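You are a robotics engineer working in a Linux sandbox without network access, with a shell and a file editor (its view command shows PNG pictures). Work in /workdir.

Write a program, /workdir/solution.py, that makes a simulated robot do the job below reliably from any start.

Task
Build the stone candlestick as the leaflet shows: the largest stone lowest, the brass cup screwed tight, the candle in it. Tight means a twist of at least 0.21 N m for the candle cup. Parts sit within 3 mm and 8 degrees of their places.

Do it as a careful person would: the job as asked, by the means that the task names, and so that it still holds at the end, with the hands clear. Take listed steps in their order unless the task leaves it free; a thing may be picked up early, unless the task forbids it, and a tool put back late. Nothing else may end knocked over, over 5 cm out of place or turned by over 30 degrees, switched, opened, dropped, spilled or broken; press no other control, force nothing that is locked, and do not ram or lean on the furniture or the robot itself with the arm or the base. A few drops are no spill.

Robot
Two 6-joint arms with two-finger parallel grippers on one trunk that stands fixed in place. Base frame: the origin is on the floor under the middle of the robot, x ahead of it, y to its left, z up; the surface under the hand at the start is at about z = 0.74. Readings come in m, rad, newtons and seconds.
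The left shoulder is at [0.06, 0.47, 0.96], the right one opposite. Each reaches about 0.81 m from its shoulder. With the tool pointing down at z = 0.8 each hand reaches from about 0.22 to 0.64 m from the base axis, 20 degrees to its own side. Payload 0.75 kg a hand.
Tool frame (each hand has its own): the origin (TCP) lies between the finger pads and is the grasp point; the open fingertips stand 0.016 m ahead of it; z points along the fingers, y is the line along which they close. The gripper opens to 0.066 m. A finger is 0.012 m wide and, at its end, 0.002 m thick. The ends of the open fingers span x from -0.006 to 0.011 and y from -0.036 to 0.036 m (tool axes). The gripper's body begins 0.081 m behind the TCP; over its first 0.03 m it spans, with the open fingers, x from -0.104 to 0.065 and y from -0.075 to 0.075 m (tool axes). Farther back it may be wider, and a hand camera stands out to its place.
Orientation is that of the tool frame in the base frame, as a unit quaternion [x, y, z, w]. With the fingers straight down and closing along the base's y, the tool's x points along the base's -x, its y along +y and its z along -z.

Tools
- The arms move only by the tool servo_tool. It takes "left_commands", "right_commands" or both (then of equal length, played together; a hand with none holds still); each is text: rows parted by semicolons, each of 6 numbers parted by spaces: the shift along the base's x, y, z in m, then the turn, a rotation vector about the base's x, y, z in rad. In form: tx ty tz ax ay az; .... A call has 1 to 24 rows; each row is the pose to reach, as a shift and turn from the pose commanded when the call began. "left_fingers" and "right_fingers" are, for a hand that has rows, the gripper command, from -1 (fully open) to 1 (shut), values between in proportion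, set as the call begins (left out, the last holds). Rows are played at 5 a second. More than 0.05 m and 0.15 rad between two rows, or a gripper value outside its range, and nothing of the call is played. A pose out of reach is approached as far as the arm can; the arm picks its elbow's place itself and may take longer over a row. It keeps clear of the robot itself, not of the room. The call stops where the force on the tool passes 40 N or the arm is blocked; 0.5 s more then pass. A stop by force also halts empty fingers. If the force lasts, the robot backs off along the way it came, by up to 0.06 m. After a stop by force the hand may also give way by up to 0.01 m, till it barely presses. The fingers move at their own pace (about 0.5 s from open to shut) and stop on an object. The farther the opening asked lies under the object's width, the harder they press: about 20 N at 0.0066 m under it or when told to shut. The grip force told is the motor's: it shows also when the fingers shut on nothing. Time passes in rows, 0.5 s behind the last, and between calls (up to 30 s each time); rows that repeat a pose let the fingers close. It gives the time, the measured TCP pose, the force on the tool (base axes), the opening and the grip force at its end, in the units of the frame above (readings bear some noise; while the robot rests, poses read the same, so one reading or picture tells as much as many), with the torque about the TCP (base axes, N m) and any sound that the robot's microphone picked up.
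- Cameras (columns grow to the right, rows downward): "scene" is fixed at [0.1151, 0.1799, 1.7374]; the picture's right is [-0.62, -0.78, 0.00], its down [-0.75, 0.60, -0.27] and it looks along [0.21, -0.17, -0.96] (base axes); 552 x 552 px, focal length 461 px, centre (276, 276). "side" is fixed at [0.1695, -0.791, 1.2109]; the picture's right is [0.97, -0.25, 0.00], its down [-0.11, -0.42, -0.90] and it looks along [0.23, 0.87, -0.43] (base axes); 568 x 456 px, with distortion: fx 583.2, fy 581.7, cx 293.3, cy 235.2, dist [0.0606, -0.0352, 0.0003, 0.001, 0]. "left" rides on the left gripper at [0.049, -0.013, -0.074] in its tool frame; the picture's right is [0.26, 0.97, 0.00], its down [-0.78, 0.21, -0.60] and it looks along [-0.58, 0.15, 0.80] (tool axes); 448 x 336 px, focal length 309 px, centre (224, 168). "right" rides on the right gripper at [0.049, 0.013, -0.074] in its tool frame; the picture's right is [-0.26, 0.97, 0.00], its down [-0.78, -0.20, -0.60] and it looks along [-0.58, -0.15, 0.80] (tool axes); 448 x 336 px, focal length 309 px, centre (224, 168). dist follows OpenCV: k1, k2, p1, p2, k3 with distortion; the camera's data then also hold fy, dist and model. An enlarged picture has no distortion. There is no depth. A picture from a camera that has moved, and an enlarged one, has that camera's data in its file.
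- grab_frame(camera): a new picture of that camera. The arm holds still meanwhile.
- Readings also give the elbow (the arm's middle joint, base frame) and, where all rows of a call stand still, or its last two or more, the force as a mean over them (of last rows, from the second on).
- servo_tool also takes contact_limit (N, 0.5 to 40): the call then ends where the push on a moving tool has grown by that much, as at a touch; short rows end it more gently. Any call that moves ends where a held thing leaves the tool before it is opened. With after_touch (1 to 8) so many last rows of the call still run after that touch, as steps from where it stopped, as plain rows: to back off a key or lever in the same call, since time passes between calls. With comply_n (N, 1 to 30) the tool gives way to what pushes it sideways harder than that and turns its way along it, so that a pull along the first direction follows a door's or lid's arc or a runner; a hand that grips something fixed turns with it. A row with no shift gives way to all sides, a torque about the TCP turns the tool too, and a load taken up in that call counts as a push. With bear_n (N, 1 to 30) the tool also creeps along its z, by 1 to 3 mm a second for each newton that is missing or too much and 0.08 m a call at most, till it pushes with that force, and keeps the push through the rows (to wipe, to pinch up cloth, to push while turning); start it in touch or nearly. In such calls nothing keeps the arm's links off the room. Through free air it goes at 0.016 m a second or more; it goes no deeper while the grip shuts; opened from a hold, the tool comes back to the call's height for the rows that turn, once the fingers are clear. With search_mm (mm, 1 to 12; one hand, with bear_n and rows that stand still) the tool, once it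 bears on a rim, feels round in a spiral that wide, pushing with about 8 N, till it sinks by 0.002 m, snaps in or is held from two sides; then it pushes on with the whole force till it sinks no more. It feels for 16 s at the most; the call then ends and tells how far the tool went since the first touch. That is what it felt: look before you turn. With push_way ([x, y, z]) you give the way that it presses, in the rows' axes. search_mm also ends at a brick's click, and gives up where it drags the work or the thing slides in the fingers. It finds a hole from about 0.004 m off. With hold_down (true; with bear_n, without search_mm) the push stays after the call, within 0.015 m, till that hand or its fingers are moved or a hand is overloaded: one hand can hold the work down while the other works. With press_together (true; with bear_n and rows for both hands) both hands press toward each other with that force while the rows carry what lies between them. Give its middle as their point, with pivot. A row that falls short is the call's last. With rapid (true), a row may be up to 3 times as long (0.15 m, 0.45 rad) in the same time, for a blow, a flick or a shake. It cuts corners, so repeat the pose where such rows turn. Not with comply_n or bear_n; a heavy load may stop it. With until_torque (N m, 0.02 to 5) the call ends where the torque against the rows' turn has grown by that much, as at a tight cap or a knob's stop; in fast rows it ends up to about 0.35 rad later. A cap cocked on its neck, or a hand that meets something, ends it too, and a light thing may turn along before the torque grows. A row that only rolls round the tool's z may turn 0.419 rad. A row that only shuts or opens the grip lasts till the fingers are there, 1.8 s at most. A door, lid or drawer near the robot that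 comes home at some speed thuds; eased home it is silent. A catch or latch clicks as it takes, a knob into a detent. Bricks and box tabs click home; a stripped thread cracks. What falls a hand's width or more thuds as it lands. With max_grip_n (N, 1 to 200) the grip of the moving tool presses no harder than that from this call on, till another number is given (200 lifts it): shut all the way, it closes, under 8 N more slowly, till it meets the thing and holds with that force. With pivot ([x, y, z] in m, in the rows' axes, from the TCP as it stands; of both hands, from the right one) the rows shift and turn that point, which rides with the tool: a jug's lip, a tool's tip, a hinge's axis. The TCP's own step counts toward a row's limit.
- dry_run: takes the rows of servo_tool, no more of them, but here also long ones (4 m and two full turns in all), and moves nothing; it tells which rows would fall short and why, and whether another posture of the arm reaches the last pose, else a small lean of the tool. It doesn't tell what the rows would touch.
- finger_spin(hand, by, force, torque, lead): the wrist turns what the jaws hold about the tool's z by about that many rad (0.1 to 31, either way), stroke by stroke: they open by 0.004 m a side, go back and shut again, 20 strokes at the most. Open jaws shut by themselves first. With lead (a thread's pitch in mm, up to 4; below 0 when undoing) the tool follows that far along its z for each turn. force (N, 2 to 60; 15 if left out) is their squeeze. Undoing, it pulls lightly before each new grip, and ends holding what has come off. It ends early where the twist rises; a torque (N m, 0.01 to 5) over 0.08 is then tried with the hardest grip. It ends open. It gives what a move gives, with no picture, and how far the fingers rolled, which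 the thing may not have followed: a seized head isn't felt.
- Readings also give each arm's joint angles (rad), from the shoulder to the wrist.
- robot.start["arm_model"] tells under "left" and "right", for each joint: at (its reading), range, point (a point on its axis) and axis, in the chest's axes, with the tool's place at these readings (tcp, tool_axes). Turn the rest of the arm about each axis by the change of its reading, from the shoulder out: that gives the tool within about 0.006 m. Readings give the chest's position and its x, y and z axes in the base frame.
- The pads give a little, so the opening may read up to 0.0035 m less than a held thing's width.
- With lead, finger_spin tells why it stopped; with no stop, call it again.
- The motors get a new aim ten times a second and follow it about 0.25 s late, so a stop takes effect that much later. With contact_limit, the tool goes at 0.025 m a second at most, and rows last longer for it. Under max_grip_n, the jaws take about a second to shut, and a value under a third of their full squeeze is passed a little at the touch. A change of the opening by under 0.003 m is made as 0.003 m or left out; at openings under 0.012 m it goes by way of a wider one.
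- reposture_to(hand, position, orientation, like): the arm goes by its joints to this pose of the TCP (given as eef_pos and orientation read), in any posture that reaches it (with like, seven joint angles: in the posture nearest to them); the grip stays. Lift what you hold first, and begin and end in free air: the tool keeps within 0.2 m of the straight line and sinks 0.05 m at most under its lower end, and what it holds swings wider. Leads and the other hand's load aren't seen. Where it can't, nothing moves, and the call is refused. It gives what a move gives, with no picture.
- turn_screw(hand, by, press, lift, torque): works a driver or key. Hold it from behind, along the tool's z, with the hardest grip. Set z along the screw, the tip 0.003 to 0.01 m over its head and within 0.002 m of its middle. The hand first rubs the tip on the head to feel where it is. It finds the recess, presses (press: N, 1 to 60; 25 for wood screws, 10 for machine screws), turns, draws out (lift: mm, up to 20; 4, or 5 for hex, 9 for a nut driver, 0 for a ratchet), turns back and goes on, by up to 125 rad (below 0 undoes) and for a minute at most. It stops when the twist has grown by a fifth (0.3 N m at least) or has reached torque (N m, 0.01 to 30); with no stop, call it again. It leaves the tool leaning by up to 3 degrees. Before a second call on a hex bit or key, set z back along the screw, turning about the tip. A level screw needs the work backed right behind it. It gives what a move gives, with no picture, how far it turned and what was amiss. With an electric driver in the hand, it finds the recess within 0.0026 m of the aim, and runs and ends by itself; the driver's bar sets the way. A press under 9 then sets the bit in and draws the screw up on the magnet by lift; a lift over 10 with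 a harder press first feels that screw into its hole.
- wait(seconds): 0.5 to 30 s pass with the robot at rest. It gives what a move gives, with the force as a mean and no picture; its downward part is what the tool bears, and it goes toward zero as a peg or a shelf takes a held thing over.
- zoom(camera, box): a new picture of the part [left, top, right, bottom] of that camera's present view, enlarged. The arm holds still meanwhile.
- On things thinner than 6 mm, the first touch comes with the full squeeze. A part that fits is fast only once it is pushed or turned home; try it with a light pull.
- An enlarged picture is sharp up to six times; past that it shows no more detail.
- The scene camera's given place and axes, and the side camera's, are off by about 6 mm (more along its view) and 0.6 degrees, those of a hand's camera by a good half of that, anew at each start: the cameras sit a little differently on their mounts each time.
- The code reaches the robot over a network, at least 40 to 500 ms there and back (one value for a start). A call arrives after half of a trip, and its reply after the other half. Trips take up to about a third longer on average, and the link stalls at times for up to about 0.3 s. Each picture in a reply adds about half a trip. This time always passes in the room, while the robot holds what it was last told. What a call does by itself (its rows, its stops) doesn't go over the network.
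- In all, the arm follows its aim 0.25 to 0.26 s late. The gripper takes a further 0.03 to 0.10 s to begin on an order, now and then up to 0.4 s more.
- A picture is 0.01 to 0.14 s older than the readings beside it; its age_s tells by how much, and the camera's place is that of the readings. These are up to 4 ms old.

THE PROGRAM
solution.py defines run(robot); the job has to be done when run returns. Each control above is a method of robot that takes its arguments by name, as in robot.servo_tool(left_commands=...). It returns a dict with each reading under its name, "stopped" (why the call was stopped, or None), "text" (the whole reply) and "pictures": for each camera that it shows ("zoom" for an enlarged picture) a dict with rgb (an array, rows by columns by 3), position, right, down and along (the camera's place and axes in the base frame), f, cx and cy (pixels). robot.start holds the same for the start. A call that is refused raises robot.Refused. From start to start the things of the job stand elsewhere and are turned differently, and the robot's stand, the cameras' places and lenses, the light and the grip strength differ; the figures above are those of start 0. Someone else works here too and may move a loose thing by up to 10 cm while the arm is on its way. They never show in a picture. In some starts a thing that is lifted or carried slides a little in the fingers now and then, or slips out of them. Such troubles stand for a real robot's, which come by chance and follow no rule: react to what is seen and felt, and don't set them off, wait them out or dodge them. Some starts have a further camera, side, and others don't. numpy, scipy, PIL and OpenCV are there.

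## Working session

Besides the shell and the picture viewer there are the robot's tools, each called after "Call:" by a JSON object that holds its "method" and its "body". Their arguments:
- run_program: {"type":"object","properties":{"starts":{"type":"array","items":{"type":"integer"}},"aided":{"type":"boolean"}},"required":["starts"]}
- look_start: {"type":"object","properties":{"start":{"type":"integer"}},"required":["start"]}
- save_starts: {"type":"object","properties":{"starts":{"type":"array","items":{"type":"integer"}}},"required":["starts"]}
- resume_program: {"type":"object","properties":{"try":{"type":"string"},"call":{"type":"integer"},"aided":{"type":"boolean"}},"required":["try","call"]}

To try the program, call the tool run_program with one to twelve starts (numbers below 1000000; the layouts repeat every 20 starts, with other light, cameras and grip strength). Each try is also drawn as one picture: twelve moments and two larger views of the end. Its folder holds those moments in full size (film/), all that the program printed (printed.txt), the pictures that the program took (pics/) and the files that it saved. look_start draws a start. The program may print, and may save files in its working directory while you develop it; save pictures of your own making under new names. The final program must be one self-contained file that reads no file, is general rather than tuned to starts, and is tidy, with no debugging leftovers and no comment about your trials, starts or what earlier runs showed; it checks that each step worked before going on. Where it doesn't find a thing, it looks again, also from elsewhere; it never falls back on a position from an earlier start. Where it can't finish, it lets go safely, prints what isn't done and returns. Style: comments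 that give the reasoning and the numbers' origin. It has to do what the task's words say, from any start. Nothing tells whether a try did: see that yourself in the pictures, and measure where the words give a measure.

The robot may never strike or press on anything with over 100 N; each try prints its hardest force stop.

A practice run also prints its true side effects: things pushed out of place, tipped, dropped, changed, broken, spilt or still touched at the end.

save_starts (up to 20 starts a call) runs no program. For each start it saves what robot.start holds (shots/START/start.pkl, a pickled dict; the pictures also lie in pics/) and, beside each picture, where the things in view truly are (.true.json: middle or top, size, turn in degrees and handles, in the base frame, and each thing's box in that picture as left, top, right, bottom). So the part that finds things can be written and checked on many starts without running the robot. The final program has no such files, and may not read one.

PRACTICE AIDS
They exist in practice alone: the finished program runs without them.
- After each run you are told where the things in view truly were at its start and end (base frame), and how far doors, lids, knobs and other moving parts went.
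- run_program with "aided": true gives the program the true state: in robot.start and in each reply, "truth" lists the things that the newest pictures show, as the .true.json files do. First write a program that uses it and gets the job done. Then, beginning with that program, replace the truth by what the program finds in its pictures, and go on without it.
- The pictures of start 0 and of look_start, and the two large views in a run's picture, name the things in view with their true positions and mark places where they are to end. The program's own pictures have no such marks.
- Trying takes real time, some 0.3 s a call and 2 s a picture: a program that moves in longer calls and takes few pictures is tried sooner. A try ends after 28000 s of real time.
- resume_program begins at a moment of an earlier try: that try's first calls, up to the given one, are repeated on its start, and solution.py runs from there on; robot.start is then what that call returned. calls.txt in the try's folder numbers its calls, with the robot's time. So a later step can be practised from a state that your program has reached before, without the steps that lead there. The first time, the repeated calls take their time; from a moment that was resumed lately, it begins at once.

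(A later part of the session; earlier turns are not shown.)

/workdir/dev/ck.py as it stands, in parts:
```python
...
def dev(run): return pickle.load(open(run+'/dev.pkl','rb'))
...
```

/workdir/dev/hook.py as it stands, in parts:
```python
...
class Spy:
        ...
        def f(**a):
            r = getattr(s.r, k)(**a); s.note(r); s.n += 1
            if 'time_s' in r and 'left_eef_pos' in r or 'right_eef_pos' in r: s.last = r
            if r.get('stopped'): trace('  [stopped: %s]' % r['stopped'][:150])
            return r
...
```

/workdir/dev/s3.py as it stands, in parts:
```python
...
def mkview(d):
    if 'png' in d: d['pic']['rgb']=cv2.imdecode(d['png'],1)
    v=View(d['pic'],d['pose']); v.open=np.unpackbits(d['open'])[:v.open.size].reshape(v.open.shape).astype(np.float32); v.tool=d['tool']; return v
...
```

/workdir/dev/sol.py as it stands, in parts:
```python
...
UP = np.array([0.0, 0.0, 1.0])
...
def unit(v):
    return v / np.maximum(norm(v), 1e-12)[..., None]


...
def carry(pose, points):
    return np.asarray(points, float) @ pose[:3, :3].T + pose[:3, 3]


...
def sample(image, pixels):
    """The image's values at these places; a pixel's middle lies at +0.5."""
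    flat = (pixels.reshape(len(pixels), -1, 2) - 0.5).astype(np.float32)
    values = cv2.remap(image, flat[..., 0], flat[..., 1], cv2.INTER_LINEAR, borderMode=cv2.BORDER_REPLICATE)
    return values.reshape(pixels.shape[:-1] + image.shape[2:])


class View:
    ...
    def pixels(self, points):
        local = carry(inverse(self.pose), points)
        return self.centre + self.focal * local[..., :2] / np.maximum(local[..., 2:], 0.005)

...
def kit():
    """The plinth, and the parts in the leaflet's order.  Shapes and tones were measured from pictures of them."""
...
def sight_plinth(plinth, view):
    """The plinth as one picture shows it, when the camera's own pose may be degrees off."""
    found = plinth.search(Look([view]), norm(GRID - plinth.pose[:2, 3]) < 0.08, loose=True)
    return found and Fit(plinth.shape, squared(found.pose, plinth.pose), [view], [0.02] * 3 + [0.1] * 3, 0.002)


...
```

```bash
cd /workdir && cat src/g_job.py
```

```text
# ------------------------------------------------------------------------------------------------- the job
SHORT = 0.008       # how far a part may slide down the rod by itself, where the hand has no room to follow
WOUND = 2.4         # how far the wrist rolls either way in a stroke; its stops are at 3
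THREAD = 0.00125    # the pitch of an M8 thread, for a rod of 8 mm
TWIST = 0.3         # N m; tight is 0.21, and the margin is for the friction in the wrist's reading


class Job:
    def __init__(self, robot):
        self.robot, self.scene = robot, Scene(robot)
        self.plinth, self.parts = self.scene.plinth, self.scene.parts
        self.cup, self.candle = self.parts[-2:]
        self.left, self.right = self.arms = [Arm(robot, side, self.scene) for side in ("left", "right")]
        self.left.other, self.right.other = self.right, self.left
        self.gauged = {}                # for each arm, where the plinth stood when it was gauged
        self.squint = {}                # and how far off it has seen the plinth from its post since

    # ---- the stack

    def seat(self, part):
        """The height of a part's foot when it is in place."""
        return TABLE + PLINTH_TOP + sum(lower.rise for lower in self.parts[:self.parts.index(part)])

    def entry(self, part):
        """The height of its foot when it first meets the rod, or the candle's when it meets the cup."""
        return self.seat(self.cup) + 2 * self.cup.half[2] if part is self.candle else TABLE + ROD_TOP

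    def on_axis(self, part, foot, yaw=0.0):
        """A part's pose, upright on the rod's axis, with its foot at this height."""
        return frame([*self.plinth.pose[:2, 3], foot + part.half[2]], turn(z=yaw))

    def seating(self, arm, part, grip, short=0.002):
        """The cost of bringing a part to so far short of its place with this grip, and the best heading for it."""
        tool, offs = inverse(grip), (0, -0.4, 0.4, -0.9, 0.9, np.pi)
        if part is self.cup:            # the wrist starts wound back, and spins it about its own axis
            offs = (WOUND,)
            if lean(tool @ frame(axes=DOWN)) > 0.06:
                return np.inf, 0.0
        obstacles, gap = self.scene.obstacles(part), opening(part, grip)
        straight = arm.bearing(self.plinth.pose[:3, 3]) - heading(tool @ frame(axes=DOWN))
        feet = self.entry(part) + 0.02, self.seat(part) + short
        return least((0.5 * abs(off) + effort(arm, [self.on_axis(part, foot, straight + off) @ tool for foot in feet],
                                              gap, obstacles), straight + off) for off in offs)

    # ---- watching

    def post(self, arm):
        """Where an idle arm stands to watch the rod from the side, out of the other one's way."""
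        aim, obstacles = self.plinth.pose[:3, 3] + UP * 0.1, self.scene.obstacles()
        poses = [(abs(pitch - 0.45) + abs(off) + 3 * (0.44 - distance),
                  aimed(arm, aim, distance, turn(z=arm.bearing(aim) + off) @ turn(y=-pitch) @ DOWN))
                 for pitch in (0.45, 0.3, 0.15) for off in (0, -0.25, 0.25) for distance in (0.44, 0.38, 0.33)]
        return least((cost + effort(arm, [pose], WIDE_OPEN, obstacles, 0.02), pose) for cost, pose in poses)[1]

    def stand_by(self, arm, busy=None):
        """Sends an arm to its post, or further off if the other one has work to do near that."""
        post = self.post(arm) if arm in self.gauged else None
        if post is None or (busy is not None and norm(post[:2, 3] - busy[:2]) < 0.25):
            arm.park()
        elif norm(arm.pose[:3, 3] - post[:3, 3]) > 0.03:
            arm.travel(post, 0.02, WIDE_OPEN)

    def watch(self, watcher):
        """A view of the whole candlestick.  The plinth in it sets the view right, and shows if it was nudged."""
        plinth, worker = self.plinth, watcher.other
        top = ROD_TOP + 0.05 + 0.08 * self.cup.built
        view = watcher.look(carry(plinth.pose, np.vstack([plinth.shape.corners, 0.05 * ring(4) + UP * top])))
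        if norm(worker.pose[:2, 3] - plinth.pose[:2, 3]) < 0.1:
            worker.hide_in(view)
        unmasked = view.open.copy()
        for part in self.parts:
            if part.built or part is worker.held:
                view.hide(carry(part.pose if part.built else worker.pose @ worker.grip, part.skin))
        fit = Fit(plinth.shape, plinth.pose, [view], [0.002, 0.002, 0.0001, 0.002, 0.002, 0.05], 0.005)
        slip = (fit.pose[:3, 3] - plinth.pose[:3, 3]) * [1, 1, 0]
        trace('  watch', round(fit.match, 2), st(plinth.pose, fit.pose))  # dev
        if fit.match < 0.5:
            keep('plinth', view, fit=fit.pose)  # dev
            raise Trouble("the plinth is not where it was")
        # A gauged arm is good to 1.5 mm; up to that, what it first sees amiss is its own error.
        squint = self.squint.setdefault(watcher, slip * (norm(slip) < 0.0015))
        self.scene.move_plinth(frame(plinth.pose[:3, 3] + slip - squint, turn(z=heading(fit.pose))))
        view.open, view.pose = unmasked, shifted(view.pose, -squint)
        return view

    def sight(self, arm):
        """Measures a held part from two sides.  Its own hand's camera says how it sits in the fingers; the other
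        one, which has the rod in the same picture, says by how much the arm's reading is off.  Returns that."""
        guess = in_hand(arm)
        view = self.watch(arm.other)
        fit = Fit(arm.held.shape, guess, [view], [0.0007] * 3 + [0.004] * 3, 0.003, PLAY / 2)
        trace('  sight', round(fit.match, 2), st(guess, fit.pose), 'foot', mm(carry(fit.pose, -UP * arm.held.half[2]) - self.plinth.pose[:3, 3] - UP * (self.entry(arm.held) - TABLE)), 'lean', np.degrees(lean(fit.pose)).round(1))  # dev
        keep('side', view, part=arm.held.name, fit=fit.pose)  # dev
        foot = -UP * arm.held.half[2]
        return (carry(fit.pose, foot) - carry(guess, foot)) * (fit.match > 0.5)

    def on_rod(self, part, view, yaws, heights):
        """The best Fit of a part on the rod's axis, at about these heights above its place; or None."""
        wood = wood_tone(view)
        fits = [Fit(part.shape, self.on_axis(part, self.seat(part) + height, yaw), [view],
                    [0.0004, 0.0004, 0.002, 0.02, 0.02, 0.2], 0.003, PLAY / 2) for yaw in yaws for height in heights]
        fit = max((part.rate(each, view, wood) for each in fits), key=lambda each: each.merit)
        trace('  on rod', part.name, round(fit.match, 2), round(fit.merit, 2), st(self.on_axis(part, self.seat(part), yaws[0]), fit.pose))  # dev
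        keep('placed', view, part=part.name, fit=fit.pose)  # dev
        fit.proud = fit.pose[2, 3] - part.half[2] - self.seat(part)
        return fit if fit.merit > 0.25 else None

    def in_place(self, part, watcher, yaws):
        """Whether a part is seen on the stack, as level and as low as the task wants; if so it counts as built."""
        fit = self.on_rod(part, self.watch(watcher), yaws, (0, 0.004))
        if fit and fit.proud < 0.0025 and lean(fit.pose) < 0.12:
            part.pose, part.built = fit.pose, True
            self.plinth.shape.built = min(self.seat(part) + 2 * part.half[2] - TABLE, ROD_TOP)
        return part.built

    # ---- fetching

    def best_hold(self, part, onward=True):
        """The cost, arm and grip for taking a part; with onward, one that also puts it on is much preferred."""
        obstacles, seatings, best = self.scene.obstacles(part), {}, None
        for (cost, slant, grip), arm in itertools.product(holds(part), self.arms):
            if best and cost > best[0]:
                break
            tool, gap = part.pose @ inverse(grip), opening(part, grip)
            if arm.strain(tool) >= 1:
                continue
            # Beside a board's edge the fingertips may have to stay higher; 4 mm of that still leaves them a bite.
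            lift = above_ground(arm, tool, gap)
            tool = shifted(tool, UP * lift)
            cost += 200 * lift + effort(arm, [shifted(tool, UP * height) for height in (0, 0.02, 0.04)], gap, obstacles)
            if np.isfinite(cost) and lift < 0.004:
                grip = inverse(tool) @ part.pose
                if onward and (arm, slant) not in seatings:
                    seatings[arm, slant] = min(self.seating(arm, part, grip)[0], 10)
                twist = abs(wrap(heading(tool @ frame(axes=DOWN)) - arm.bearing(tool[:3, 3])))
                best = least(filter(None, [best, (cost + 0.1 * twist + seatings.get((arm, slant), 0), arm, grip)]))
        return best

    def pick(self, part, onward=True):
        """Takes a part from where it lies and returns the arm that holds it."""
        hold = self.best_hold(part, onward)
        arm = hold[1] if hold else min(self.arms, key=lambda each: norm(each.chain.shoulder - part.pose[:3, 3]))
        for _ in range(2):
            if arm not in self.gauged:
                self.gauge(arm)
            self.stand_by(arm.other, part.pose[:3, 3])
            views = examine(arm, part)
            hold = self.best_hold(part, onward)
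            if hold is None:
                break
            if hold[1] is arm:
                trace(' take', part.name, arm.side, 'cost', round(hold[0], 2), 'slant', np.degrees(lean(inverse(hold[2]) @ frame(axes=DOWN))).round())  # dev
                take(arm, part, hold[2], views)
                return arm
            arm = hold[1]
        raise Trouble(f"no hand can take the {part.name} where it lies")

    def gauge(self, arm):
        self.gauged.pop(arm, None)
        self.squint.pop(arm, None)
        arm.other.park()
        misses = gauge(arm)
        trace('gauge', arm.side, misses, np.degrees(arm.errors.values[:6]))  # dev
        self.gauged[arm] = self.plinth.pose

    def resting_place(self, arm, keep_clear):
        """A pose for the held part on free, level ground, from where it can be taken to the rod."""
        part, scene = arm.held, self.scene
        taken = np.any([scene.footprint(other) for other in [self.plinth] + self.parts if other.pose is not None], 0)
        taken |= keep_clear
        level = ~grown(scene.boards, 0.7 * part.half[0] + 0.006) | ~grown(~scene.boards, 0.7 * part.half[0] + 0.006)
        free = level & ~grown(taken, part.half[0] + 0.015) & ~grown(~scene.ground, part.half[0] + 0.03)
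        # The best place is near, neither cramped nor at full stretch, and leaves the hand room on every side.
        costs = (norm(GRID - arm.pose[:2, 3]) + 3 * np.abs(norm(GRID - arm.chain.shoulder[:2]) - 0.48)
                 + 3 * disc_mean(taken | ~scene.ground, 0.1) + np.where(free & (GRID[..., 0] > 0.28), 0, np.inf))
        obstacles, gap, choices = scene.obstacles(part), opening(part, arm.grip), []
        while np.isfinite(costs.min()) and (len(choices) < 4 or least(choices)[0] > 10 and len(choices) < 60):
            spot = GRID[np.unravel_index(costs.argmin(), costs.shape)]
            cost, costs[norm(GRID - spot) < 0.05] = costs.min(), np.inf
            straight = arm.bearing(np.r_[spot, 0]) - heading(inverse(arm.grip) @ frame(axes=DOWN))
            for off in (0, -0.8, 0.8, -1.57, 1.57, np.pi):
                part.pose = frame([*spot, scene.floor(spot) + part.half[2]], turn(z=straight + off))
                tool = part.pose @ inverse(arm.grip)
                lift = above_ground(arm, tool, gap)
                here = effort(arm, [shifted(tool, UP * (lift + height)) for height in (0.001, 0.03)], gap, obstacles)
                if np.isfinite(here):
                    choices.append((cost + here + 0.2 * abs(off) + 100 * lift + (self.best_hold(part) or [20])[0],
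                                    part.pose))
                    if not isinstance(part.shape, Stone):
                        break
        part.pose = None
        if not choices:
            raise Trouble(f"there is no room to put the {part.name} down")
        trace(' put down', part.name, mm(least(choices)[1][:3, 3]), 'cost', round(least(choices)[0], 1), len(choices))  # dev
        return least(choices)[1]

    def put_down(self, arm, keep_clear=False):
        part, rest = arm.held, self.resting_place(arm, keep_clear)
        self.stand_by(arm.other, rest[:3, 3])
        arm.travel(shifted(rest @ inverse(arm.grip), UP * 0.03), 0.008)
        in_hand(arm)
        tool = rest @ inverse(arm.grip)
        tool = shifted(tool, UP * above_ground(arm, tool, opening(part, arm.grip)))
        arm.land(shifted(tool, UP * 0.005), PAD, 0.003)
        # 1.5 mm too far: the soft joints make that a touch of 1 N.
        arm.sink(arm.pose[2, 3] - tool[2, 3] + 0.0015, 0.002)
        release(arm)
        part.pose[2, 3] = rest[2, 3]
        arm.steer(shifted(arm.pose, UP * 0.035), 0.01)

    def fetch(self, part):
        """Gets a part into a hand in such a way that it can be put on, by way of another place if need be."""
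        for _ in range(3):
            arm = self.pick(part)
            if np.isfinite(self.seating(arm, part, arm.grip, SHORT)[0]):
                return arm
            self.put_down(arm)
        raise Trouble(f"no hand can bring the {part.name} to the rod")

    # ---- the plinth

    def good_spot(self):
        """Where the plinth should stand, the strip that it sweeps on its way there, and the stones in that.

        The cup is spun with the tool upright, which an arm can do to 0.56 m from its shoulder; the other parts
        go on with the hand slanted, to 0.66 m.  The cup and the other fittings lie on the right.
        """
        plinth, scene = self.plinth, self.scene
        near, far = (norm(GRID - arm.chain.shoulder[:2]) for arm in (self.right, self.left))
        costs = (np.maximum(near - 0.535, 0) / 0.02) ** 2 + (np.maximum(far - 0.6, 0) / 0.05) ** 2
        here = plinth.pose[:2, 3]
        loose = [part for part in self.parts if not part.built and part.pose is not None]
        prints, walls = [scene.footprint(part) for part in loose], grown(scene.boards | ~scene.ground, 0.006)
        corners = carry(plinth.pose, plinth.shape.corners * 1.06)
        walls &= ~grown(cells_within(corners), 0.008)
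        choices = [(costs[cell_of(here)] - 1, here, None, [])]
        for spot in GRID[::5, ::5][(costs < costs[cell_of(here)] - 1)[::5, ::5] & (costs < 6)[::5, ::5]]:
            moved = corners + np.r_[spot - here, 0]
            strip = cells_within(np.vstack([corners, moved]))
            if spot[0] > 0.33 and not (strip & walls).any():
                strip = grown(strip, 0.008) | grown(cells_within(moved), 0.025)
                blocking = [part for part, cells in zip(loose, prints) if (cells & strip).any()]
                if all(isinstance(part.shape, Stone) for part in blocking):
                    choices.append((costs[cell_of(spot)] + 3 * norm(spot - here) + 0.7 * len(blocking),
                                    spot, strip, blocking))
        return least(choices)[1:]

    def slide(self, spot):
        """Draws the plinth along the table by its rod, held low so that it does not tip."""
        plinth, obstacles = self.plinth, self.scene.obstacles(self.plinth)
        height = max(0.065, plinth.shape.built + 0.015)

        def tools(arm, pitch):
            axes = turn(z=arm.bearing(plinth.pose[:3, 3])) @ turn(y=-pitch) @ DOWN
            first = frame(plinth.pose[:3, 3] + UP * height, axes)
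            return [shifted(first, np.r_[spot - plinth.pose[:2, 3], 0] * share) for share in (0, 0.5, 1)]

        cost, arm, pitch = least((effort(arm, tools(arm, pitch), 0.03, obstacles) + abs(pitch - 0.6), arm, pitch)
                                 for arm in self.arms for pitch in (0.6, 0.7, 0.8))
        trace('slide', arm.side, round(cost, 2), pitch, mm(plinth.pose[:2, 3]), mm(spot))  # dev
        if not np.isfinite(cost):
            raise Trouble("no hand can draw the plinth nearer")
        if arm not in self.gauged:
            self.gauge(arm)
        arm.other.park()
        start, _, end = tools(arm, pitch)
        back = -0.06 * unit(start[:3, 2] * [1, 1, 0]) + UP * 0.02
        arm.travel(shifted(start, back), gap=WIDE_OPEN)
        view = arm.look()
        fit = Fit(plinth.shape, plinth.pose, [view], plinth.doubt(0.003, 0.003), 0.005)
        trace(' rod', round(fit.match, 2), st(plinth.pose, fit.pose))  # dev
        keep('rod', view, fit=fit.pose)  # dev
        if fit.match < 0.4:
            raise Trouble("the plinth is not where it was")
        arm.steer(start, 0.002, stride=0.008)
        arm.fingers(0.0)
        trace(' gap', mm(arm.gap))  # dev
        held = 0.003 < arm.gap < 0.012
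        if held:
            arm.steer(end, 0.005, 2, stride=0.005)
        arm.fingers(WIDE_OPEN)
        arm.steer(shifted(arm.pose, back), 0.008)
        self.scene.move_plinth(shifted(plinth.pose, np.r_[spot - plinth.pose[:2, 3], 0] * held))
        self.look_round()

    def prepare(self):
        """Has the plinth within reach of both arms, and both gauged on it where it now stands."""
        for _ in range(8):
            spot, strip, blocking = self.good_spot()
            if strip is not None: trace('spot', mm(spot), [part.name for part in blocking])  # dev
            if blocking:
                self.put_down(self.pick(blocking[0], onward=False), strip)
            elif strip is not None:
                self.slide(spot)
            else:
                break
        for arm in self.arms:
            if arm not in self.gauged or norm(self.gauged[arm][:3, 3] - self.plinth.pose[:3, 3]) > 0.02:
                self.gauge(arm)

    def look_round(self):
        """Parks the arms and finds everything anew."""
        for arm in self.arms:
            arm.park()
        self.scene.survey(held=self.left.held or self.right.held)
        trace('survey', mm(self.plinth.pose[:2, 3]) if self.plinth.pose is not None else '', 'missing', [part.name for part in [self.plinth] + self.parts if part.pose is None])  # dev

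    # ---- building

    def start_on(self, arm, aside):
        """One try at getting the held part onto the rod's tip, or the candle into the cup's mouth."""
        part, entry, foot = arm.held, self.entry(arm.held), -UP * arm.held.half[2]

        def tool(height):
            cost, yaw = self.seating(arm, part, arm.grip, SHORT)
            if not np.isfinite(cost):
                raise Trouble(f"the {part.name} has turned too far in the fingers")
            return self.on_axis(part, entry + height, yaw) @ inverse(arm.grip)

        if norm(tool(0)[:2, 3] - arm.pose[:2, 3]) > 0.02:
            arm.travel(tool(0.03), 0.008)
            in_hand(arm)
        arm.land(tool(0.014), carry(arm.grip, foot), 0.004, 2)
        error = self.sight(arm)
        arm.land(shifted(tool(0.005), aside - error), carry(arm.grip, foot))
        # Going 8 mm too far is a push of 6 N if the hole is missed; more would wrench the part round.
        arm.sink(carry(arm.pose @ arm.grip, foot)[2] + error[2] - entry + (0.005 if part is self.cup else 0.008), 0.001)
        off = carry(in_hand(arm), foot) + error - [*self.plinth.pose[:2, 3], entry]
        trace('  started', mm(off), 'hand', mm(arm.pose[2, 3]))  # dev
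        if off[2] < (0 if part is self.cup else -0.003) and norm(off[:2]) < 0.003:
            return True
        trace('  MISSED')  # dev
        keep('side', self.watch(arm.other), part=part.name, fit=arm.pose @ arm.grip)  # dev
        arm.steer(shifted(arm.pose, UP * 0.03), 0.008, stride=0.006)
        return False

    def lower(self, arm):
        """Leads a part down the rod to its place, or as near as the hand has room."""
        part, obstacles = arm.held, self.scene.obstacles(arm.held)
        for attempt in range(3):
            way = (arm.pose @ arm.grip)[2, 3] - part.half[2] - self.seat(part)
            cramped = arm.room(shifted(arm.pose, -UP * (way - 0.002)), opening(part, arm.grip), obstacles) < 0.001
            trace('  lower', mm(way), 'cramped' * int(cramped))  # dev
            if way < (SHORT + 0.002 if cramped else 0.002):
                return
            depth = way - SHORT if cramped else way + 0.002
            if attempt:
                arm.wiggle(min(depth, 0.02))
            else:
                arm.sink(depth, 0.004)
            in_hand(arm)

    def put_on(self, arm):
        """Lowers the held part to its place, lets go, and checks that it is there."""
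        part = arm.held
        self.stand_by(arm.other)
        if not any(self.start_on(arm, aside) for aside in np.vstack([np.zeros((2, 3)), 0.001 * ring(4)])):
            raise Trouble(f"the {part.name} does not go on")
        if part is self.cup:
            self.screw(arm)
        else:
            self.lower(arm)
            release(arm)
        clear = max(self.entry(part), self.seat(part) + 2 * part.half[2]) + 0.035
        arm.steer(shifted(arm.pose, UP * (clear - arm.pose[2, 3])), 0.01, stride=0.01)
        if not self.in_place(part, arm.other, [heading(part.pose)]):
            raise Trouble(f"the {part.name} is not in its place")

    def roll(self, arm, to, step, lead=0.0, **options):
        """Rolls the wrist to an angle, in rows of so many rad; tells whether a rising twist stopped it."""
        way = to - arm.chain.angles(arm.reading)[5]
        calls = int(abs(way) / 3) + 1
        for _ in range(calls):
            angles = np.linspace(0, way / calls, int(abs(way / calls) / step) + 2)[1:]
            reply = arm.servo(np.outer(angles, np.kron([lead / (2 * np.pi), 1], arm.reading[:3, 2])), **options)
            if options: trace('   roll', np.round(arm.chain.angles(arm.reading)[5], 2), 'z', mm(arm.pose[2, 3]), 'T', reply[arm.side + '_ft_torque'], 'F', reply[arm.side + '_contact_force'], 'gap', mm(arm.gap))  # dev
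            if reply["stopped"]:
                return True
        return False

    def screw(self, arm):
        """Turns the cup down, stroke by stroke, until it is tight twice running."""
        checkpoint(self)  # dev
        tight = 0
        for stroke in range(10):
            if stroke:
                self.roll(arm, -WOUND, 0.4)
                arm.fingers(0.0)
                arm.held = self.cup
            tight = tight + 1 if self.roll(arm, WOUND, 0.135, THREAD, until_torque=TWIST) else 0
            release(arm)
            self.on_rod(self.cup, self.watch(arm.other), [0], (0, 0.003, 0.006))
            if tight == 2:
                return

    def recover(self):
        """After a trouble: the hands free and out of the way, and everything found anew."""
        self.look_round()
        for arm in self.arms:
            if arm.held:
                self.put_down(arm)

    def build(self):
        self.look_round()
        for part in self.parts:
            if part.built: continue  # dev
            trace('==', part.name)  # dev
            checkpoint(self)  # dev
            for attempt in range(4):
                try:
                    if attempt:
                        self.recover()
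                    if part.pose is None:
                        raise RuntimeError("not found")
                    self.prepare()
                    self.put_on(self.fetch(part))
                    break
                except Trouble as trouble:
                    trace('TROUBLE', trouble)  # dev
            else:
                raise RuntimeError("gave up")
        for arm in self.arms:
            arm.park()
```

```bash
cd /workdir && cat dev/hook.py dev/ck.py dev/v8.py dev/g1.py dev/g2.py dev/g3.py dev/g4.py dev/build.py dev/off.py dev/p1.py; ls runs | tail -30
```

```text
# ---- dev hooks
import pickle, time, traceback, zlib, base64
np.set_printoptions(precision=2, suppress=True, linewidth=200)
DEV = []; SPY = []
class Spy:
    def __init__(s, robot): s.r = robot; s.start = robot.start; s.Refused = robot.Refused; s.truth = {}; s.n = 0; s.t = 0; s.note(robot.start); SPY.append(s); s.log = open('trace.txt', 'w')
    def note(s, r):
        s.t = r.get('time_s', s.t)
        for t in r.get('truth') or []:
            n = t['name']
            k = {86:'grey stone',75:'white stone',66:'red stone',56:'tan stone',46:'black stone'}.get(round(max(t['size'])*1000), n) if n == 'drilled stone' else {'slate plinth':'plinth','wooden collar':'collar','candle cup':'cup'}.get(n, n)
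            s.truth[k] = t
    def __getattr__(s, k):
        def f(**a):
            r = getattr(s.r, k)(**a); s.note(r); s.n += 1
            if 'time_s' in r and 'left_eef_pos' in r or 'right_eef_pos' in r: s.last = r
            if r.get('stopped'): trace('  [stopped: %s]' % r['stopped'][:150])
            return r
        return f
def trace(*a):
    s = SPY[0]; line = ' '.join(' '.join(str(x).split()) if not isinstance(x, str) else x for x in a).replace('[ ', '[')
    s.log.write('%d %s\n' % (s.n, line)); s.log.flush()
    if 'TROUBLE' in line or 'MISSED' in line: print(s.n, line.strip())
def keep(tag, view, **k):
    ok, png = cv2.imencode('.png', view.rgb); n = k.get('part', 'plinth'); s = SPY[0]
    DEV.append(dict(tag=tag, n=s.n, png=png, pic=dict(f=view.focal, cx=view.centre[0], cy=view.centre[1]), pose=view.pose, open=np.packbits(view.open > 0), tool=getattr(view, 'tool', None), truth=s.truth.get(n), tplinth=s.truth.get('plinth'), plinth=JOB[0].plinth.pose if JOB else None, **k))
    t = s.truth.get(n)
    if t and tag in ('side', 'placed'): trace('      truth', mm(np.array(t['centre']) - [*s.truth['plinth']['centre'][:2], 0]), 'tilt', t.get('tilt'))
def mm(v): return (np.asarray(v) * 1000).round(1)
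def st(a, b): d = step_between(a, b); return '%s mm %s deg' % (' '.join(str(mm(d[:3])).split()), ' '.join(str(np.degrees(d[3:]).round(1)).split()))
JOB = []
RESUME = None
def checkpoint(job):
    s = SPY[0]; sc = job.scene; st0 = {k: v for k, v in s.start.items() if k != 'pictures'}
    st0['pictures'] = {c: {k: (np.zeros_like(v) if k == 'rgb' else v) for k, v in p.items()} for c, p in s.start['pictures'].items()}
    d = dict(n=s.n, start=st0, maps=(sc.boards, sc.ground, sc.clutter), built=job.plinth.shape.built, parts=[(p.pose, p.built) for p in [job.plinth] + job.parts],
             arms=[(a.errors.values, a.reading, a.gap, job.gauged.get(a), a.held and a.held.name, a.grip) for a in job.arms])
    open('ck%d.z' % s.n, 'wb').write(zlib.compress(pickle.dumps(d)))
def restore(robot):
    d = pickle.loads(zlib.decompress(base64.b64decode(RESUME))); robot.start = d['start']; robot.n = d['n']; job = Job(robot); sc = job.scene
    sc.boards, sc.ground, sc.clutter = d['maps']; job.plinth.shape.built = d['built']
    for p, (q, b) in zip([job.plinth] + job.parts, d['parts']): p.pose, p.built = q, b
    for a, (v, r, g, at, held, grip) in zip(job.arms, d['arms']):
        a.errors = Errors(a.chain, a.errors.told_mount, v); a.reading, a.gap, a.grip = r, g, grip; a.held = next((p for p in job.parts if p.name == held), None)
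        if at is not None: job.gauged[a] = at
    return job
def run(robot):
    robot = Spy(robot); t0 = time.time()
    try:
        job = restore(robot) if RESUME else Job(robot); JOB.append(job); main(job); print('done', robot.n, round(time.time() - t0))
    except Exception: e = traceback.format_exc(); trace(e); print(e.splitlines()[-1])
    pickle.dump(DEV, open('dev.pkl', 'wb'))
def main(job): job.build()
"""offline: job from a checkpoint"""
import sys,pickle,zlib,glob; sys.path.insert(0,'/workdir/dev')
from sol import *
import sol
np.set_printoptions(precision=2,suppress=True,linewidth=200)
from s3 import mkview
def dev(run): return pickle.load(open(run+'/dev.pkl','rb'))
def job_at(run,n=10**9):
    f=max((int(g.split('ck')[-1][:-2]),g) for g in glob.glob(run+'/ck*.z') if int(g.split('ck')[-1][:-2])<=n)[1]
    d=pickle.loads(zlib.decompress(open(f,'rb').read()))
    class R: start=d['start']; Refused=Exception
    job=Job(R()); sc=job.scene; sc.boards,sc.ground,sc.clutter=d['maps']; job.plinth.shape.built=d['built']
    for p,(q,b) in zip([job.plinth]+job.parts,d['parts']): p.pose,p.built=q,b
    for a,(v,r,g,at,held,grip) in zip(job.arms,d['arms']):
        a.errors=Errors(a.chain,a.errors.told_mount,v); a.reading,a.gap,a.grip=r,g,grip; a.held=next((p for p in job.parts if p.name==held),None)
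        if at is not None: job.gauged[a]=at
    return job
def mm(v): return (np.asarray(v)*1000).round(1)
"""montage with part and plinth overlays: v8.py RUNDIR [idx] cols k"""
from learn import *
from s3 import mkview
K={p.name:p for p in kit()[1]}; PL=kit()[0]
def over(im,shape,pose,v,k,col):
    p,n,_=shape.outline(carry(inverse(pose),v.eye))
    for u in v.pixels(carry(pose,p))*k: cv2.circle(im,(int(u[0]),int(u[1])),1,col,-1)
def show(path,sel,cols=2,k=2):
    D=pickle.load(open(path+'/dev.pkl','rb')); ims=[]
    if isinstance(sel,range): sel=[i for i,d in enumerate(D) if d['n'] in sel]
    for i in sel:
        d=D[i]; v=mkview(d); im=np.ascontiguousarray(big(v.rgb,k,0.8))
        if d.get('fit') is not None: over(im,(K[d['part']] if 'part' in d else PL).shape,d['fit'],v,k,(0,255,0))
        if d.get('plinth') is not None: over(im,PL.shape,d['plinth'],v,k,(255,0,255))
        cv2.putText(im,f"{i} {d['tag']} n{d['n']}",(4,16),0,.5,(255,255,0),1); ims.append(im)
    mont(ims,cols,'/tmp/a.png')
if __name__=='__main__': show(sys.argv[1],eval(sys.argv[2]),*map(eval,sys.argv[3:]))
"""collect gauge sightings of a run -> dev/gauges.pkl"""
from ck import *
import json,os
out=[]
for s in (0,1,2,3,4,5,6,7,8,9,10,12):
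    r=f'runs/019_start{s}'; j=job_at(r,9); D=[d for d in dev(r) if d['tag']=='gauge']
    J=[(f,json.load(open(f))) for f in sorted(glob.glob(r+'/pics/*.json')) if 'true' not in f and ('left' in f or 'right' in f)]
    for g in range(0,len(D)-5,6):
        G=D[g:g+6]; S=[]; views=[]
        for d in G:
            v=mkview(d); f,c=min(J,key=lambda e:norm(np.array(e[1]['position'])-v.eye)+norm(np.array(e[1]['along'])-v.pose[:3,2])*.1+(0 if np.array_equal(cv2.imread(e[0][:-4]+'png')[...,::-1],v.rgb) else 1) if norm(np.array(e[1]['position'])-v.eye)<.04 else 9)
            arm=j.left if 'left' in f else j.right; rd=camera_pose(c)@inverse(arm.errors.told_mount); j.plinth.pose=d['fit']
            fit=sight_plinth(j.plinth,v); views.append(View(d['pic'],arm.errors.told_mount))
            if fit and fit.match>.6: S.append((rd,v.pose,fit))
        fg=Fit(Fingers(.0661),np.eye(4),views,[.004]*3+[.008]*3,.008)
        out.append(dict(s=s,side=arm.side,chain=arm.chain,mount=arm.errors.told_mount,fingers=fg,S=S,plinth=G[0]['fit'],tp=G[0]['tplinth'])); print(s,arm.side,len(S),[round(x[2].match,2) for x in S],round(fg.match,2),flush=True)
pickle.dump(out,open('dev/gauges.pkl','wb'))
from ck import *
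G=pickle.load(open('dev/gauges.pkl','rb'))
def W(fit): return np.linalg.cholesky(np.linalg.inv(fit.spread+np.diag([0.0002]*3+[0.001]*3)**2)).T
def torques(ch,a):
    # gravity moments about each joint (arbitrary masses)
    pl=turn(z=a[0]); fo=pl@turn(y=a[1]+a[2]); r3=fo@turn(z=a[3]); r4=r3@turn(y=a[4]); ax=r4@turn(z=a[5])
    el=ch.shoulder+pl@turn(y=a[1])[:,2]*ch.upper; wr=el+fo[:,2]*ch.fore; com=wr+ax@[-.01,0,.09]
    M=[((ch.shoulder+el)/2,.8),((el+wr)/2,.7),(com,.7)]; g=np.array([0,0,-9.8])
    def t(p,axis,k): return sum(np.cross(c-p,m*g)@axis for c,m in M[k:])
    return np.array([0,t(ch.shoulder,pl[:,1],0),t(el,pl[:,1],1),t(wr,fo[:,2],2),t(wr,r3[:,1],2),t(wr,ax[:,2],2)])
def solve(g,feat,sd):
    ch=g['chain']; T=[(rd,ch.angles(rd),inverse(cam)@f.pose,W(f)) for rd,cam,f in g['S']]; T=[(*t,feat(ch,t[1])) for t in T]; fw=W(g['fingers']); n=len(sd)
    def res(x):
        v=x[:17]*Errors.usual; e=Errors(ch,g['mount'],v); y=x[17:]*sd
        R=[fw@step_between(e.mount@inverse(g['mount'])@g['fingers'].pose,np.eye(4))]
        for rd,a,seen,w,F in T:
            cam=e.seat@ch.pose(a+v[:6]+F@y)@inverse(ch.pose(a))@rd@e.mount; R.append(w@step_between(cam@seen,g['plinth']))
        return np.concatenate(R+[x])
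    r=least_squares(res,np.zeros(17+n)); return 2*r.cost,r.x
I=np.eye(6)
if __name__=='__main__':
  models={'base':(lambda c,a:np.zeros((6,0)),[])}
  for j in range(1,6):
    models[f'tau{j}']=(lambda c,a,j=j:I[:,j:j+1]*torques(c,a)[j],[[0,.01,.02,.05,.05,.2][j]])
  for j in (3,4,5): models[f'sgn{j}']=(lambda c,a,j=j:I[:,j:j+1]*np.tanh(torques(c,a)[j]/.03),[.02])
  for j in range(6): models[f'gain{j}']=(lambda c,a,j=j:I[:,j:j+1]*a[j],[.02])
  for k,(f,sd) in models.items():
    R=[solve(g,f,np.array(sd)) for g in G]; c=np.array([r[0] for r in R]); y=np.array([r[1][17:]*sd for r in R])
    print(k,c.mean().round(1),np.median(c).round(1),c.max().round(),(y.mean(0)*1000).round(1),(y.std(0)*1000).round(1),flush=True)
from g2 import *
allr=[]
for g in G:
    c,x=solve(g,lambda c,a:np.zeros((6,0)),np.zeros(0)); e=Errors(g['chain'],g['mount'],x*Errors.usual); rows=[]
    for rd,cam,f in g['S']:
        d=step_between(e.camera(rd)@inverse(cam)@f.pose,g['plinth']); A=cam[:3,:3]
        rows.append(np.r_[d[:3]@A*1000,np.degrees(d[3:]@A),np.sqrt(np.diag(A.T@f.spread[:3,:3]@A))*1000,np.degrees(np.sqrt(np.diag(A.T@f.spread[3:,3:]@A))),f.match])
    if c<150: allr+=rows
    if g['s'] in(5,12) and c>60: print(g['s'],g['side'],round(c),'prior',(x**2).sum().round(),x.round(1)); print(np.array(rows))
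allr=np.array(allr); print('rms',np.sqrt((allr**2).mean(0)),'mean',allr.mean(0))
from g2 import *
U=Errors.usual.copy()
for g in G:
    Errors.usual=U; c0,_=solve(g,lambda c,a:np.zeros((6,0)),np.zeros(0))
    Errors.usual=np.r_[U[:15],.02,.02]; c,x=solve(g,lambda c,a:np.zeros((6,0)),np.zeros(0)); v=x*Errors.usual
    print(g['s'],g['side'][0],round(c0),round(c),'tilt',np.degrees(v[15:]).round(2),'seat',mm(v[12:15]),'j',np.degrees(v[:6]).round(1),'ptilt',g['tp'].get('tilt'))
import glob,sys,os,base64
src=''.join(open(f).read() for f in sorted(glob.glob('/workdir/src/*.py')))
open('/workdir/dev/sol.py','w').write(src+'\ndef trace(*a, **k): pass\nkeep=mm=st=checkpoint=trace\n')
if len(sys.argv)>1:
    if sys.argv[1]=='final': src=''.join(l for l in src.splitlines(True) if not l.rstrip().endswith('# dev'))
    extra='' if sys.argv[1]=='final' else ''.join('\n\n'+(open(f'/workdir/dev/{a}.py').read() if not a.endswith('.z') else 'RESUME = %r\n'%base64.b64encode(open(a,'rb').read())) for a in sys.argv[1:])
    open('/workdir/solution.py','w').write(src+extra)
print(len(src.splitlines()),'lines')
"""offline scenes from the data set -> dev/scenes.pkl"""
from data import *
import sol
from sol import *
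class Fake:
    def __init__(s,n):
        s.start=pickle.load(open(f'shots/{n}/start.pkl','rb'))
def scene_of(n):
    r=Fake(n); sc=Scene(r); d=pickle.load(open('dev/scenes.pkl','rb'))[n]
    sc.boards,sc.ground,sc.clutter=d['maps']
    for p,q in zip([sc.plinth]+sc.parts,d['poses']): p.pose=q
    return r,sc,[Arm(r,s,sc) for s in ('left','right')]
def chart(sc,extra=None):
    im=np.full(GRID.shape[:2]+(3,),90,np.uint8); im[sc.ground]=(225,205,170); im[sc.boards]=(130,180,220)
    for p,c in zip([sc.plinth]+sc.parts,[(70,70,70),(130,130,140),(255,255,255),(170,60,50),(170,150,100),(0,0,0),(110,70,40),(200,160,0),(160,120,0),(220,0,40)]):
        if p.pose is not None: im[cells_within(carry(p.pose,p.skin))]=c
    for y in (.47,-.47):
        for r in (.56,.66): im[np.abs(norm(GRID-[.06,y])-r)<.001]=(0,150,0) if r<.6 else (255,0,0)
    if extra: extra(im)
    return np.ascontiguousarray(im[15:240,50:-50][::-1,::-1])
if __name__=='__main__':
    out={}
    for n in range(20):
        L=LOG(n); r=Fake(n); sc=Scene(r); T=[e for e in L if e.get('tag')=='tile']
        sc.tiles=lambda:[View(e['pic'],camera_pose(e['pic'])) for e in T]
        sc.survey(); out[n]=dict(maps=(sc.boards,sc.ground,sc.clutter),poses=[p.pose for p in [sc.plinth]+sc.parts]); print(n,[p.name for p in [sc.plinth]+sc.parts if p.pose is None],end=' ')
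    pickle.dump(out,open('dev/scenes.pkl','wb'))
    mont([chart(scene_of(n)[1]) for n in range(20)],4,'/tmp/a.png',0.85)
from off import *
import time
def job_of(n):
    r,sc,arms=scene_of(n); j=Job(r); j.scene=sc; j.plinth,j.parts=sc.plinth,sc.parts; j.cup,j.candle=j.parts[-2:]
    for a in j.arms: a.scene=sc
    T={}
    for e in LOG(n):
        if e.get('tag')=='tile': T.update(truth(e))
    sm=cv2.GaussianBlur(sc.boards.astype(np.float32),(0,0),6); gx,gy=np.gradient(sm)
    for p in j.parts[:5]:
        t=T.get(p.name.split()[0])
        if t is None: continue
        c=cell_of(p.pose[:3,3]); g=unit(np.array([gx[c],gy[c],0.])); p.pose[2,3]=t['centre'][2]
        if t.get('tilt'): p.pose=nudged(p.pose,np.r_[0,0,0,np.cross(g,UP)*np.radians(t['tilt'])])
    return j
if __name__=='__main__':
  for n in eval(sys.argv[1]) if len(sys.argv)>1 else range(20):
    j=job_of(n); t=time.time(); spot,strip,bl=j.good_spot(); here=j.plinth.pose[:2,3].copy(); t1=time.time()-t
    j.plinth.pose=shifted(j.plinth.pose,np.r_[spot-here,0]); o=''
    for p in j.parts:
        if p.pose is None: continue
        h=j.best_hold(p) if p not in bl else None
        o+=' %s%s:%s'%(p.name[:3],'(%d)'%np.degrees(lean(p.pose)) if lean(p.pose)>.03 else '','--' if p in bl else 'NONE' if h is None else '%s%.1f/%d'%(h[1].side[0],h[0],np.degrees(lean(inverse(h[2])@frame(axes=DOWN))).round()))
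        p.pose=j.on_axis(p,j.seat(p)); p.built=True
    print(n,(spot*100).round(),round(norm(spot-here)*100),[round(norm(spot-a.chain.shoulder[:2]),2).item() for a in j.arms],o,'%.1fs'%(time.time()-t))
017_start3
017_start4
017_start5
017_start6
017_start8
017_start9
018_start1
018_start10
018_start12
018_start16
018_start18
018_start19
018_start3
018_start4
018_start5
018_start6
018_start7
018_start8
019_start0
019_start1
019_start10
019_start12
019_start2
019_start3
019_start4
019_start5
019_start6
019_start7
019_start8
019_start9
```

```bash
cd /workdir && cat dev/s3.py dev/learn.py dev/mont.py | head -90; cat > dev/g5.py <<'EOF'
"""rectified strips along the rod in gauge views"""
from ck import *
from mont import mont
import sys
ims=[]
for s in eval(sys.argv[1]):
    r=f'runs/019_start{s}'; D=[d for d in dev(r) if d['tag']=='gauge'][:12]; PL=kit()[0]
    row=[]
    for d in D:
        v=mkview(d); PL.pose=d['fit']; f=sight_plinth(PL,v)
        if not f: continue
        z=np.arange(.02,.16,.0003)[::-1]; P=carry(f.pose,np.outer(z,UP)); ac=unit(np.cross(UP,P-v.eye)); u=np.arange(-.012,.012,.0003)
        px=v.pixels(P[:,None]+ac[:,None]*u[:,None]); im=sample(v.rgb.astype(np.float32),px).astype(np.uint8).copy()
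        im[::12,[27,53]]=(0,255,0); row.append(im)
    ims.append(np.hstack(row+[np.zeros_like(row[0])]*(12-len(row))))
cv2.imwrite('/tmp/a.png',np.vstack(ims)[...,::-1])
EOF
python3 dev/g5.py "[5,12]"
```

```text
from learn import *
import sol
SZ=dict(grey=(86,55,24),white=(75,52,22),red=(66,46,21),tan=(56,42,19),black=(46,37,18))
M0=pickle.load(open('dev/stones0.pkl','rb'))
def mkview(d):
    if 'png' in d: d['pic']['rgb']=cv2.imdecode(d['png'],1)
    v=View(d['pic'],d['pose']); v.open=np.unpackbits(d['open'])[:v.open.size].reshape(v.open.shape).astype(np.float32); v.tool=d['tool']; return v
if __name__=='__main__':
  ims=[]
  for s in (14,15):
    D=pickle.load(open(f'runs/009_start{s}/dev.pkl','rb'))
    for k in SZ:
        L=[d for d in D if d.get('part')==k+' stone']
        if not L or (s==14 and k=='white'): continue
        S=Stone(*M0[k]); V=[mkview(d) for d in L]; t=L[0]['truth']; P0,T0=L[0]['plinth']
        g=L[0]['guess'].copy(); g[:3,:3]=turn(z=np.radians(t['yaw'])); g[2,3]=np.mean(t['foot_top_z'])
        f=Fit(S,g,V,[.005]*3+[.05,.05,.1],.006)
        print(s,k,round(f.match,2),(f.pose[:3,3]-g[:3,3])*1000,np.degrees(step_between(g,f.pose)[3:]))
        for v in V:
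            h=Fit(S,f.pose,[v],[.003]*3+[.05]*3,.002); d=step_between(f.pose,h.pose); print('    ',round(h.match,2),d[:3]*1000,np.degrees(d[3:]),'along',(d[:3]@unit(f.pose[:3,3]-v.eye)*1000).round(1), 'el',np.degrees(np.arcsin(unit(v.eye-f.pose[:3,3])[2])).round())
        ims+=[draw(S,f.pose,v,2,crop=190) for v in V[::2]]
  mont(ims[:15],5,'/tmp/a.png')
from data import *
from sol import *
def learn(S,items,reaches,reg=0.03,verbose=True):
    """items: dicts view, pose, prior, doubt; refines S (Stone) and poses jointly"""
    n=len(POWERS); deg=POWERS.sum(1)
    for reach in reaches:
        N=n+4+6*len(items); H=np.zeros((N,N)); b=np.zeros(N); res=[]; hres=[]
        for i,it in enumerate(items):
            v=it['view']; P=it['pose']; eye=carry(inverse(P),v.eye); X,Nl,K=S.outline(eye); R=P[:3,:3]
            A=X@R.T; Nw=Nl@R.T; px,fa,sc=v.sites(A+P[:3,3],Nw); o,c=v.edges(px,fa,K,reach*it.get('k',1)); ok=sample(v.open,px)>.99
            Js=np.zeros((len(X),n+4)); m=K==RIM; Js[m,:n]=S.terms(Nl[m]); h=~m; out=unit(X[h]*[1,1,0])
            Js[h,n]=(Nl[h]*out).sum(1); Js[h,n+1]=Nl[h,2]; Js[h,n+2:]=Nl[h,2:3]*X[h,:2]
            J=np.c_[Js,Nw,np.cross(A,Nw)]; w=np.clip((c-.01)/.03,0,1)*ok*(sc/.4/it.get('k',1))**2/(1+(o/it.get('k',1)/(reach/3))**2)
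            idx=np.r_[np.arange(n+4),n+4+6*i+np.arange(6)]; H[np.ix_(idx,idx)]+=J.T@(J*w[:,None]); b[idx]+=J.T@(w*o/sc)
            j=idx[-6:]; pr=1/np.square(it['doubt']); H[j,j]+=pr; b[j]+=pr*step_between(P,it['prior']); res.append((o/sc)[ok&m]); hres.append((o/sc)[ok&h]); it['res']=np.median(abs(res[-1]))*1000
        pr=1/(reg*np.where(deg<=3,2,1))**2; H[np.arange(n),np.arange(n)]+=pr; b[:n]-=pr*S.factors
        pm=1/np.array([.001,.002,.1,.1])**2; j=n+np.arange(4); H[j,j]+=pm
        x=np.linalg.solve(H,b); S.factors=S.factors+x[:n]; S.mouth=S.mouth+x[n:n+4]
        for i,it in enumerate(items): it['pose']=nudged(it['pose'],x[n+4+6*i:n+10+6*i])
    if verbose: print('res mm',np.percentile(abs(np.concatenate(res)),[50,90])*1000,np.percentile(abs(np.concatenate(hres)),[50,90])*1000,'mouth',S.mouth*[1000,1000,57,57],'ext',1000*S.reach(np.vstack([np.eye(3),-np.eye(3)])))
def draw(S,P,v,k=1,gamma=0.7,crop=None):
    im=big(v.rgb,k,gamma); X,N,K=S.outline(carry(inverse(P),v.eye)); uv=v.pixels(carry(P,X)); dots(im,uv,(255,0,255),k)
    if crop:
        c=(v.pixels(P[:3,3])*k).astype(int); im=cv2.copyMakeBorder(im,crop,crop,crop,crop,0); c=np.clip(c,0,[im.shape[1]-2*crop,im.shape[0]-2*crop]); im=im[c[1]:c[1]+2*crop,c[0]:c[0]+2*crop]
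    return im
def learn_turned(sec,creases,items,reaches,free):
    sec=np.array(sec,float); n=sec.size
    for reach in reaches:
        S=Turned(sec,creases); N=n+6*len(items); H=np.zeros((N,N)); b=np.zeros(N); res=[]
        for i,it in enumerate(items):
            v=it['view']; P=it['pose']; X,Nl,K=S.outline(carry(inverse(P),v.eye)); R=P[:3,:3]
            A=X@R.T; Nw=Nl@R.T; px,fa,sc=v.sites(A+P[:3,3],Nw); o,c=v.edges(px,fa,K,reach); ok=sample(v.open,px)>.99
            rz=np.c_[norm(X[:,:2]),X[:,2]]; d=norm(rz[:,None]-S.section[None]); j=d.argmin(1); on=d.min(1)<1e-6
            Js=np.zeros((len(X),n)); r=np.arange(len(X)); Js[r,2*j]=(Nl*unit(X*[1,1,0])).sum(1)*(on|(abs(Nl[:,2])<.05)); Js[r,2*j+1]=Nl[:,2]*on
            J=np.c_[Js,Nw,np.cross(A,Nw)]; w=np.clip((c-.01)/.03,0,1)*ok*(sc/.4)**2/(1+(o/(reach/3))**2)
            idx=np.r_[np.arange(n),n+6*i+np.arange(6)]; H[np.ix_(idx,idx)]+=J.T@(J*w[:,None]); b[idx]+=J.T@(w*o/sc)
            j=idx[-6:]; pr=1/np.square(it['doubt']); H[j,j]+=pr; b[j]+=pr*step_between(P,it['prior']); res.append((o/sc)[ok])
        H[np.arange(n),np.arange(n)]+=1/np.where(np.ravel(free),.0005,1e-6)**2
        x=np.linalg.solve(H,b); sec=sec+1000*x[:n].reshape(-1,2)
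        for i,it in enumerate(items): it['pose']=nudged(it['pose'],x[n+6*i:n+6+6*i])
    print(np.percentile(abs(np.concatenate(res)),[50,90])*1000,sec.round(2).tolist()); return Turned(sec,creases)
import sys,pickle,numpy as np,cv2
def mont(ims,cols,out,scale=1.0):
    ims=[cv2.resize(i,None,fx=scale,fy=scale,interpolation=cv2.INTER_AREA if scale<1 else cv2.INTER_CUBIC) if scale!=1 else i for i in ims]
    ims=[np.dstack([i]*3) if i.ndim==2 else i for i in ims]
    h=max(i.shape[0] for i in ims);w=max(i.shape[1] for i in ims)
    W=np.zeros((h*((len(ims)+cols-1)//cols),w*cols,3),np.uint8)
    for k,i in enumerate(ims): W[(k//cols)*h:(k//cols)*h+i.shape[0],(k%cols)*w:(k%cols)*w+i.shape[1]]=i
    cv2.imwrite(out,W[...,::-1])
if __name__=='__main__':
    L=[e for e in pickle.load(open(sys.argv[1],'rb')) if e['kind']=='pic']
    idx=eval(sys.argv[2]) if len(sys.argv)>2 else range(len(L))
    mont([L[i]['pic']['rgb'] for i in idx],int(sys.argv[3]) if len(sys.argv)>3 else 4,'/tmp/a.png',float(sys.argv[4]) if len(sys.argv)>4 else 1)
```

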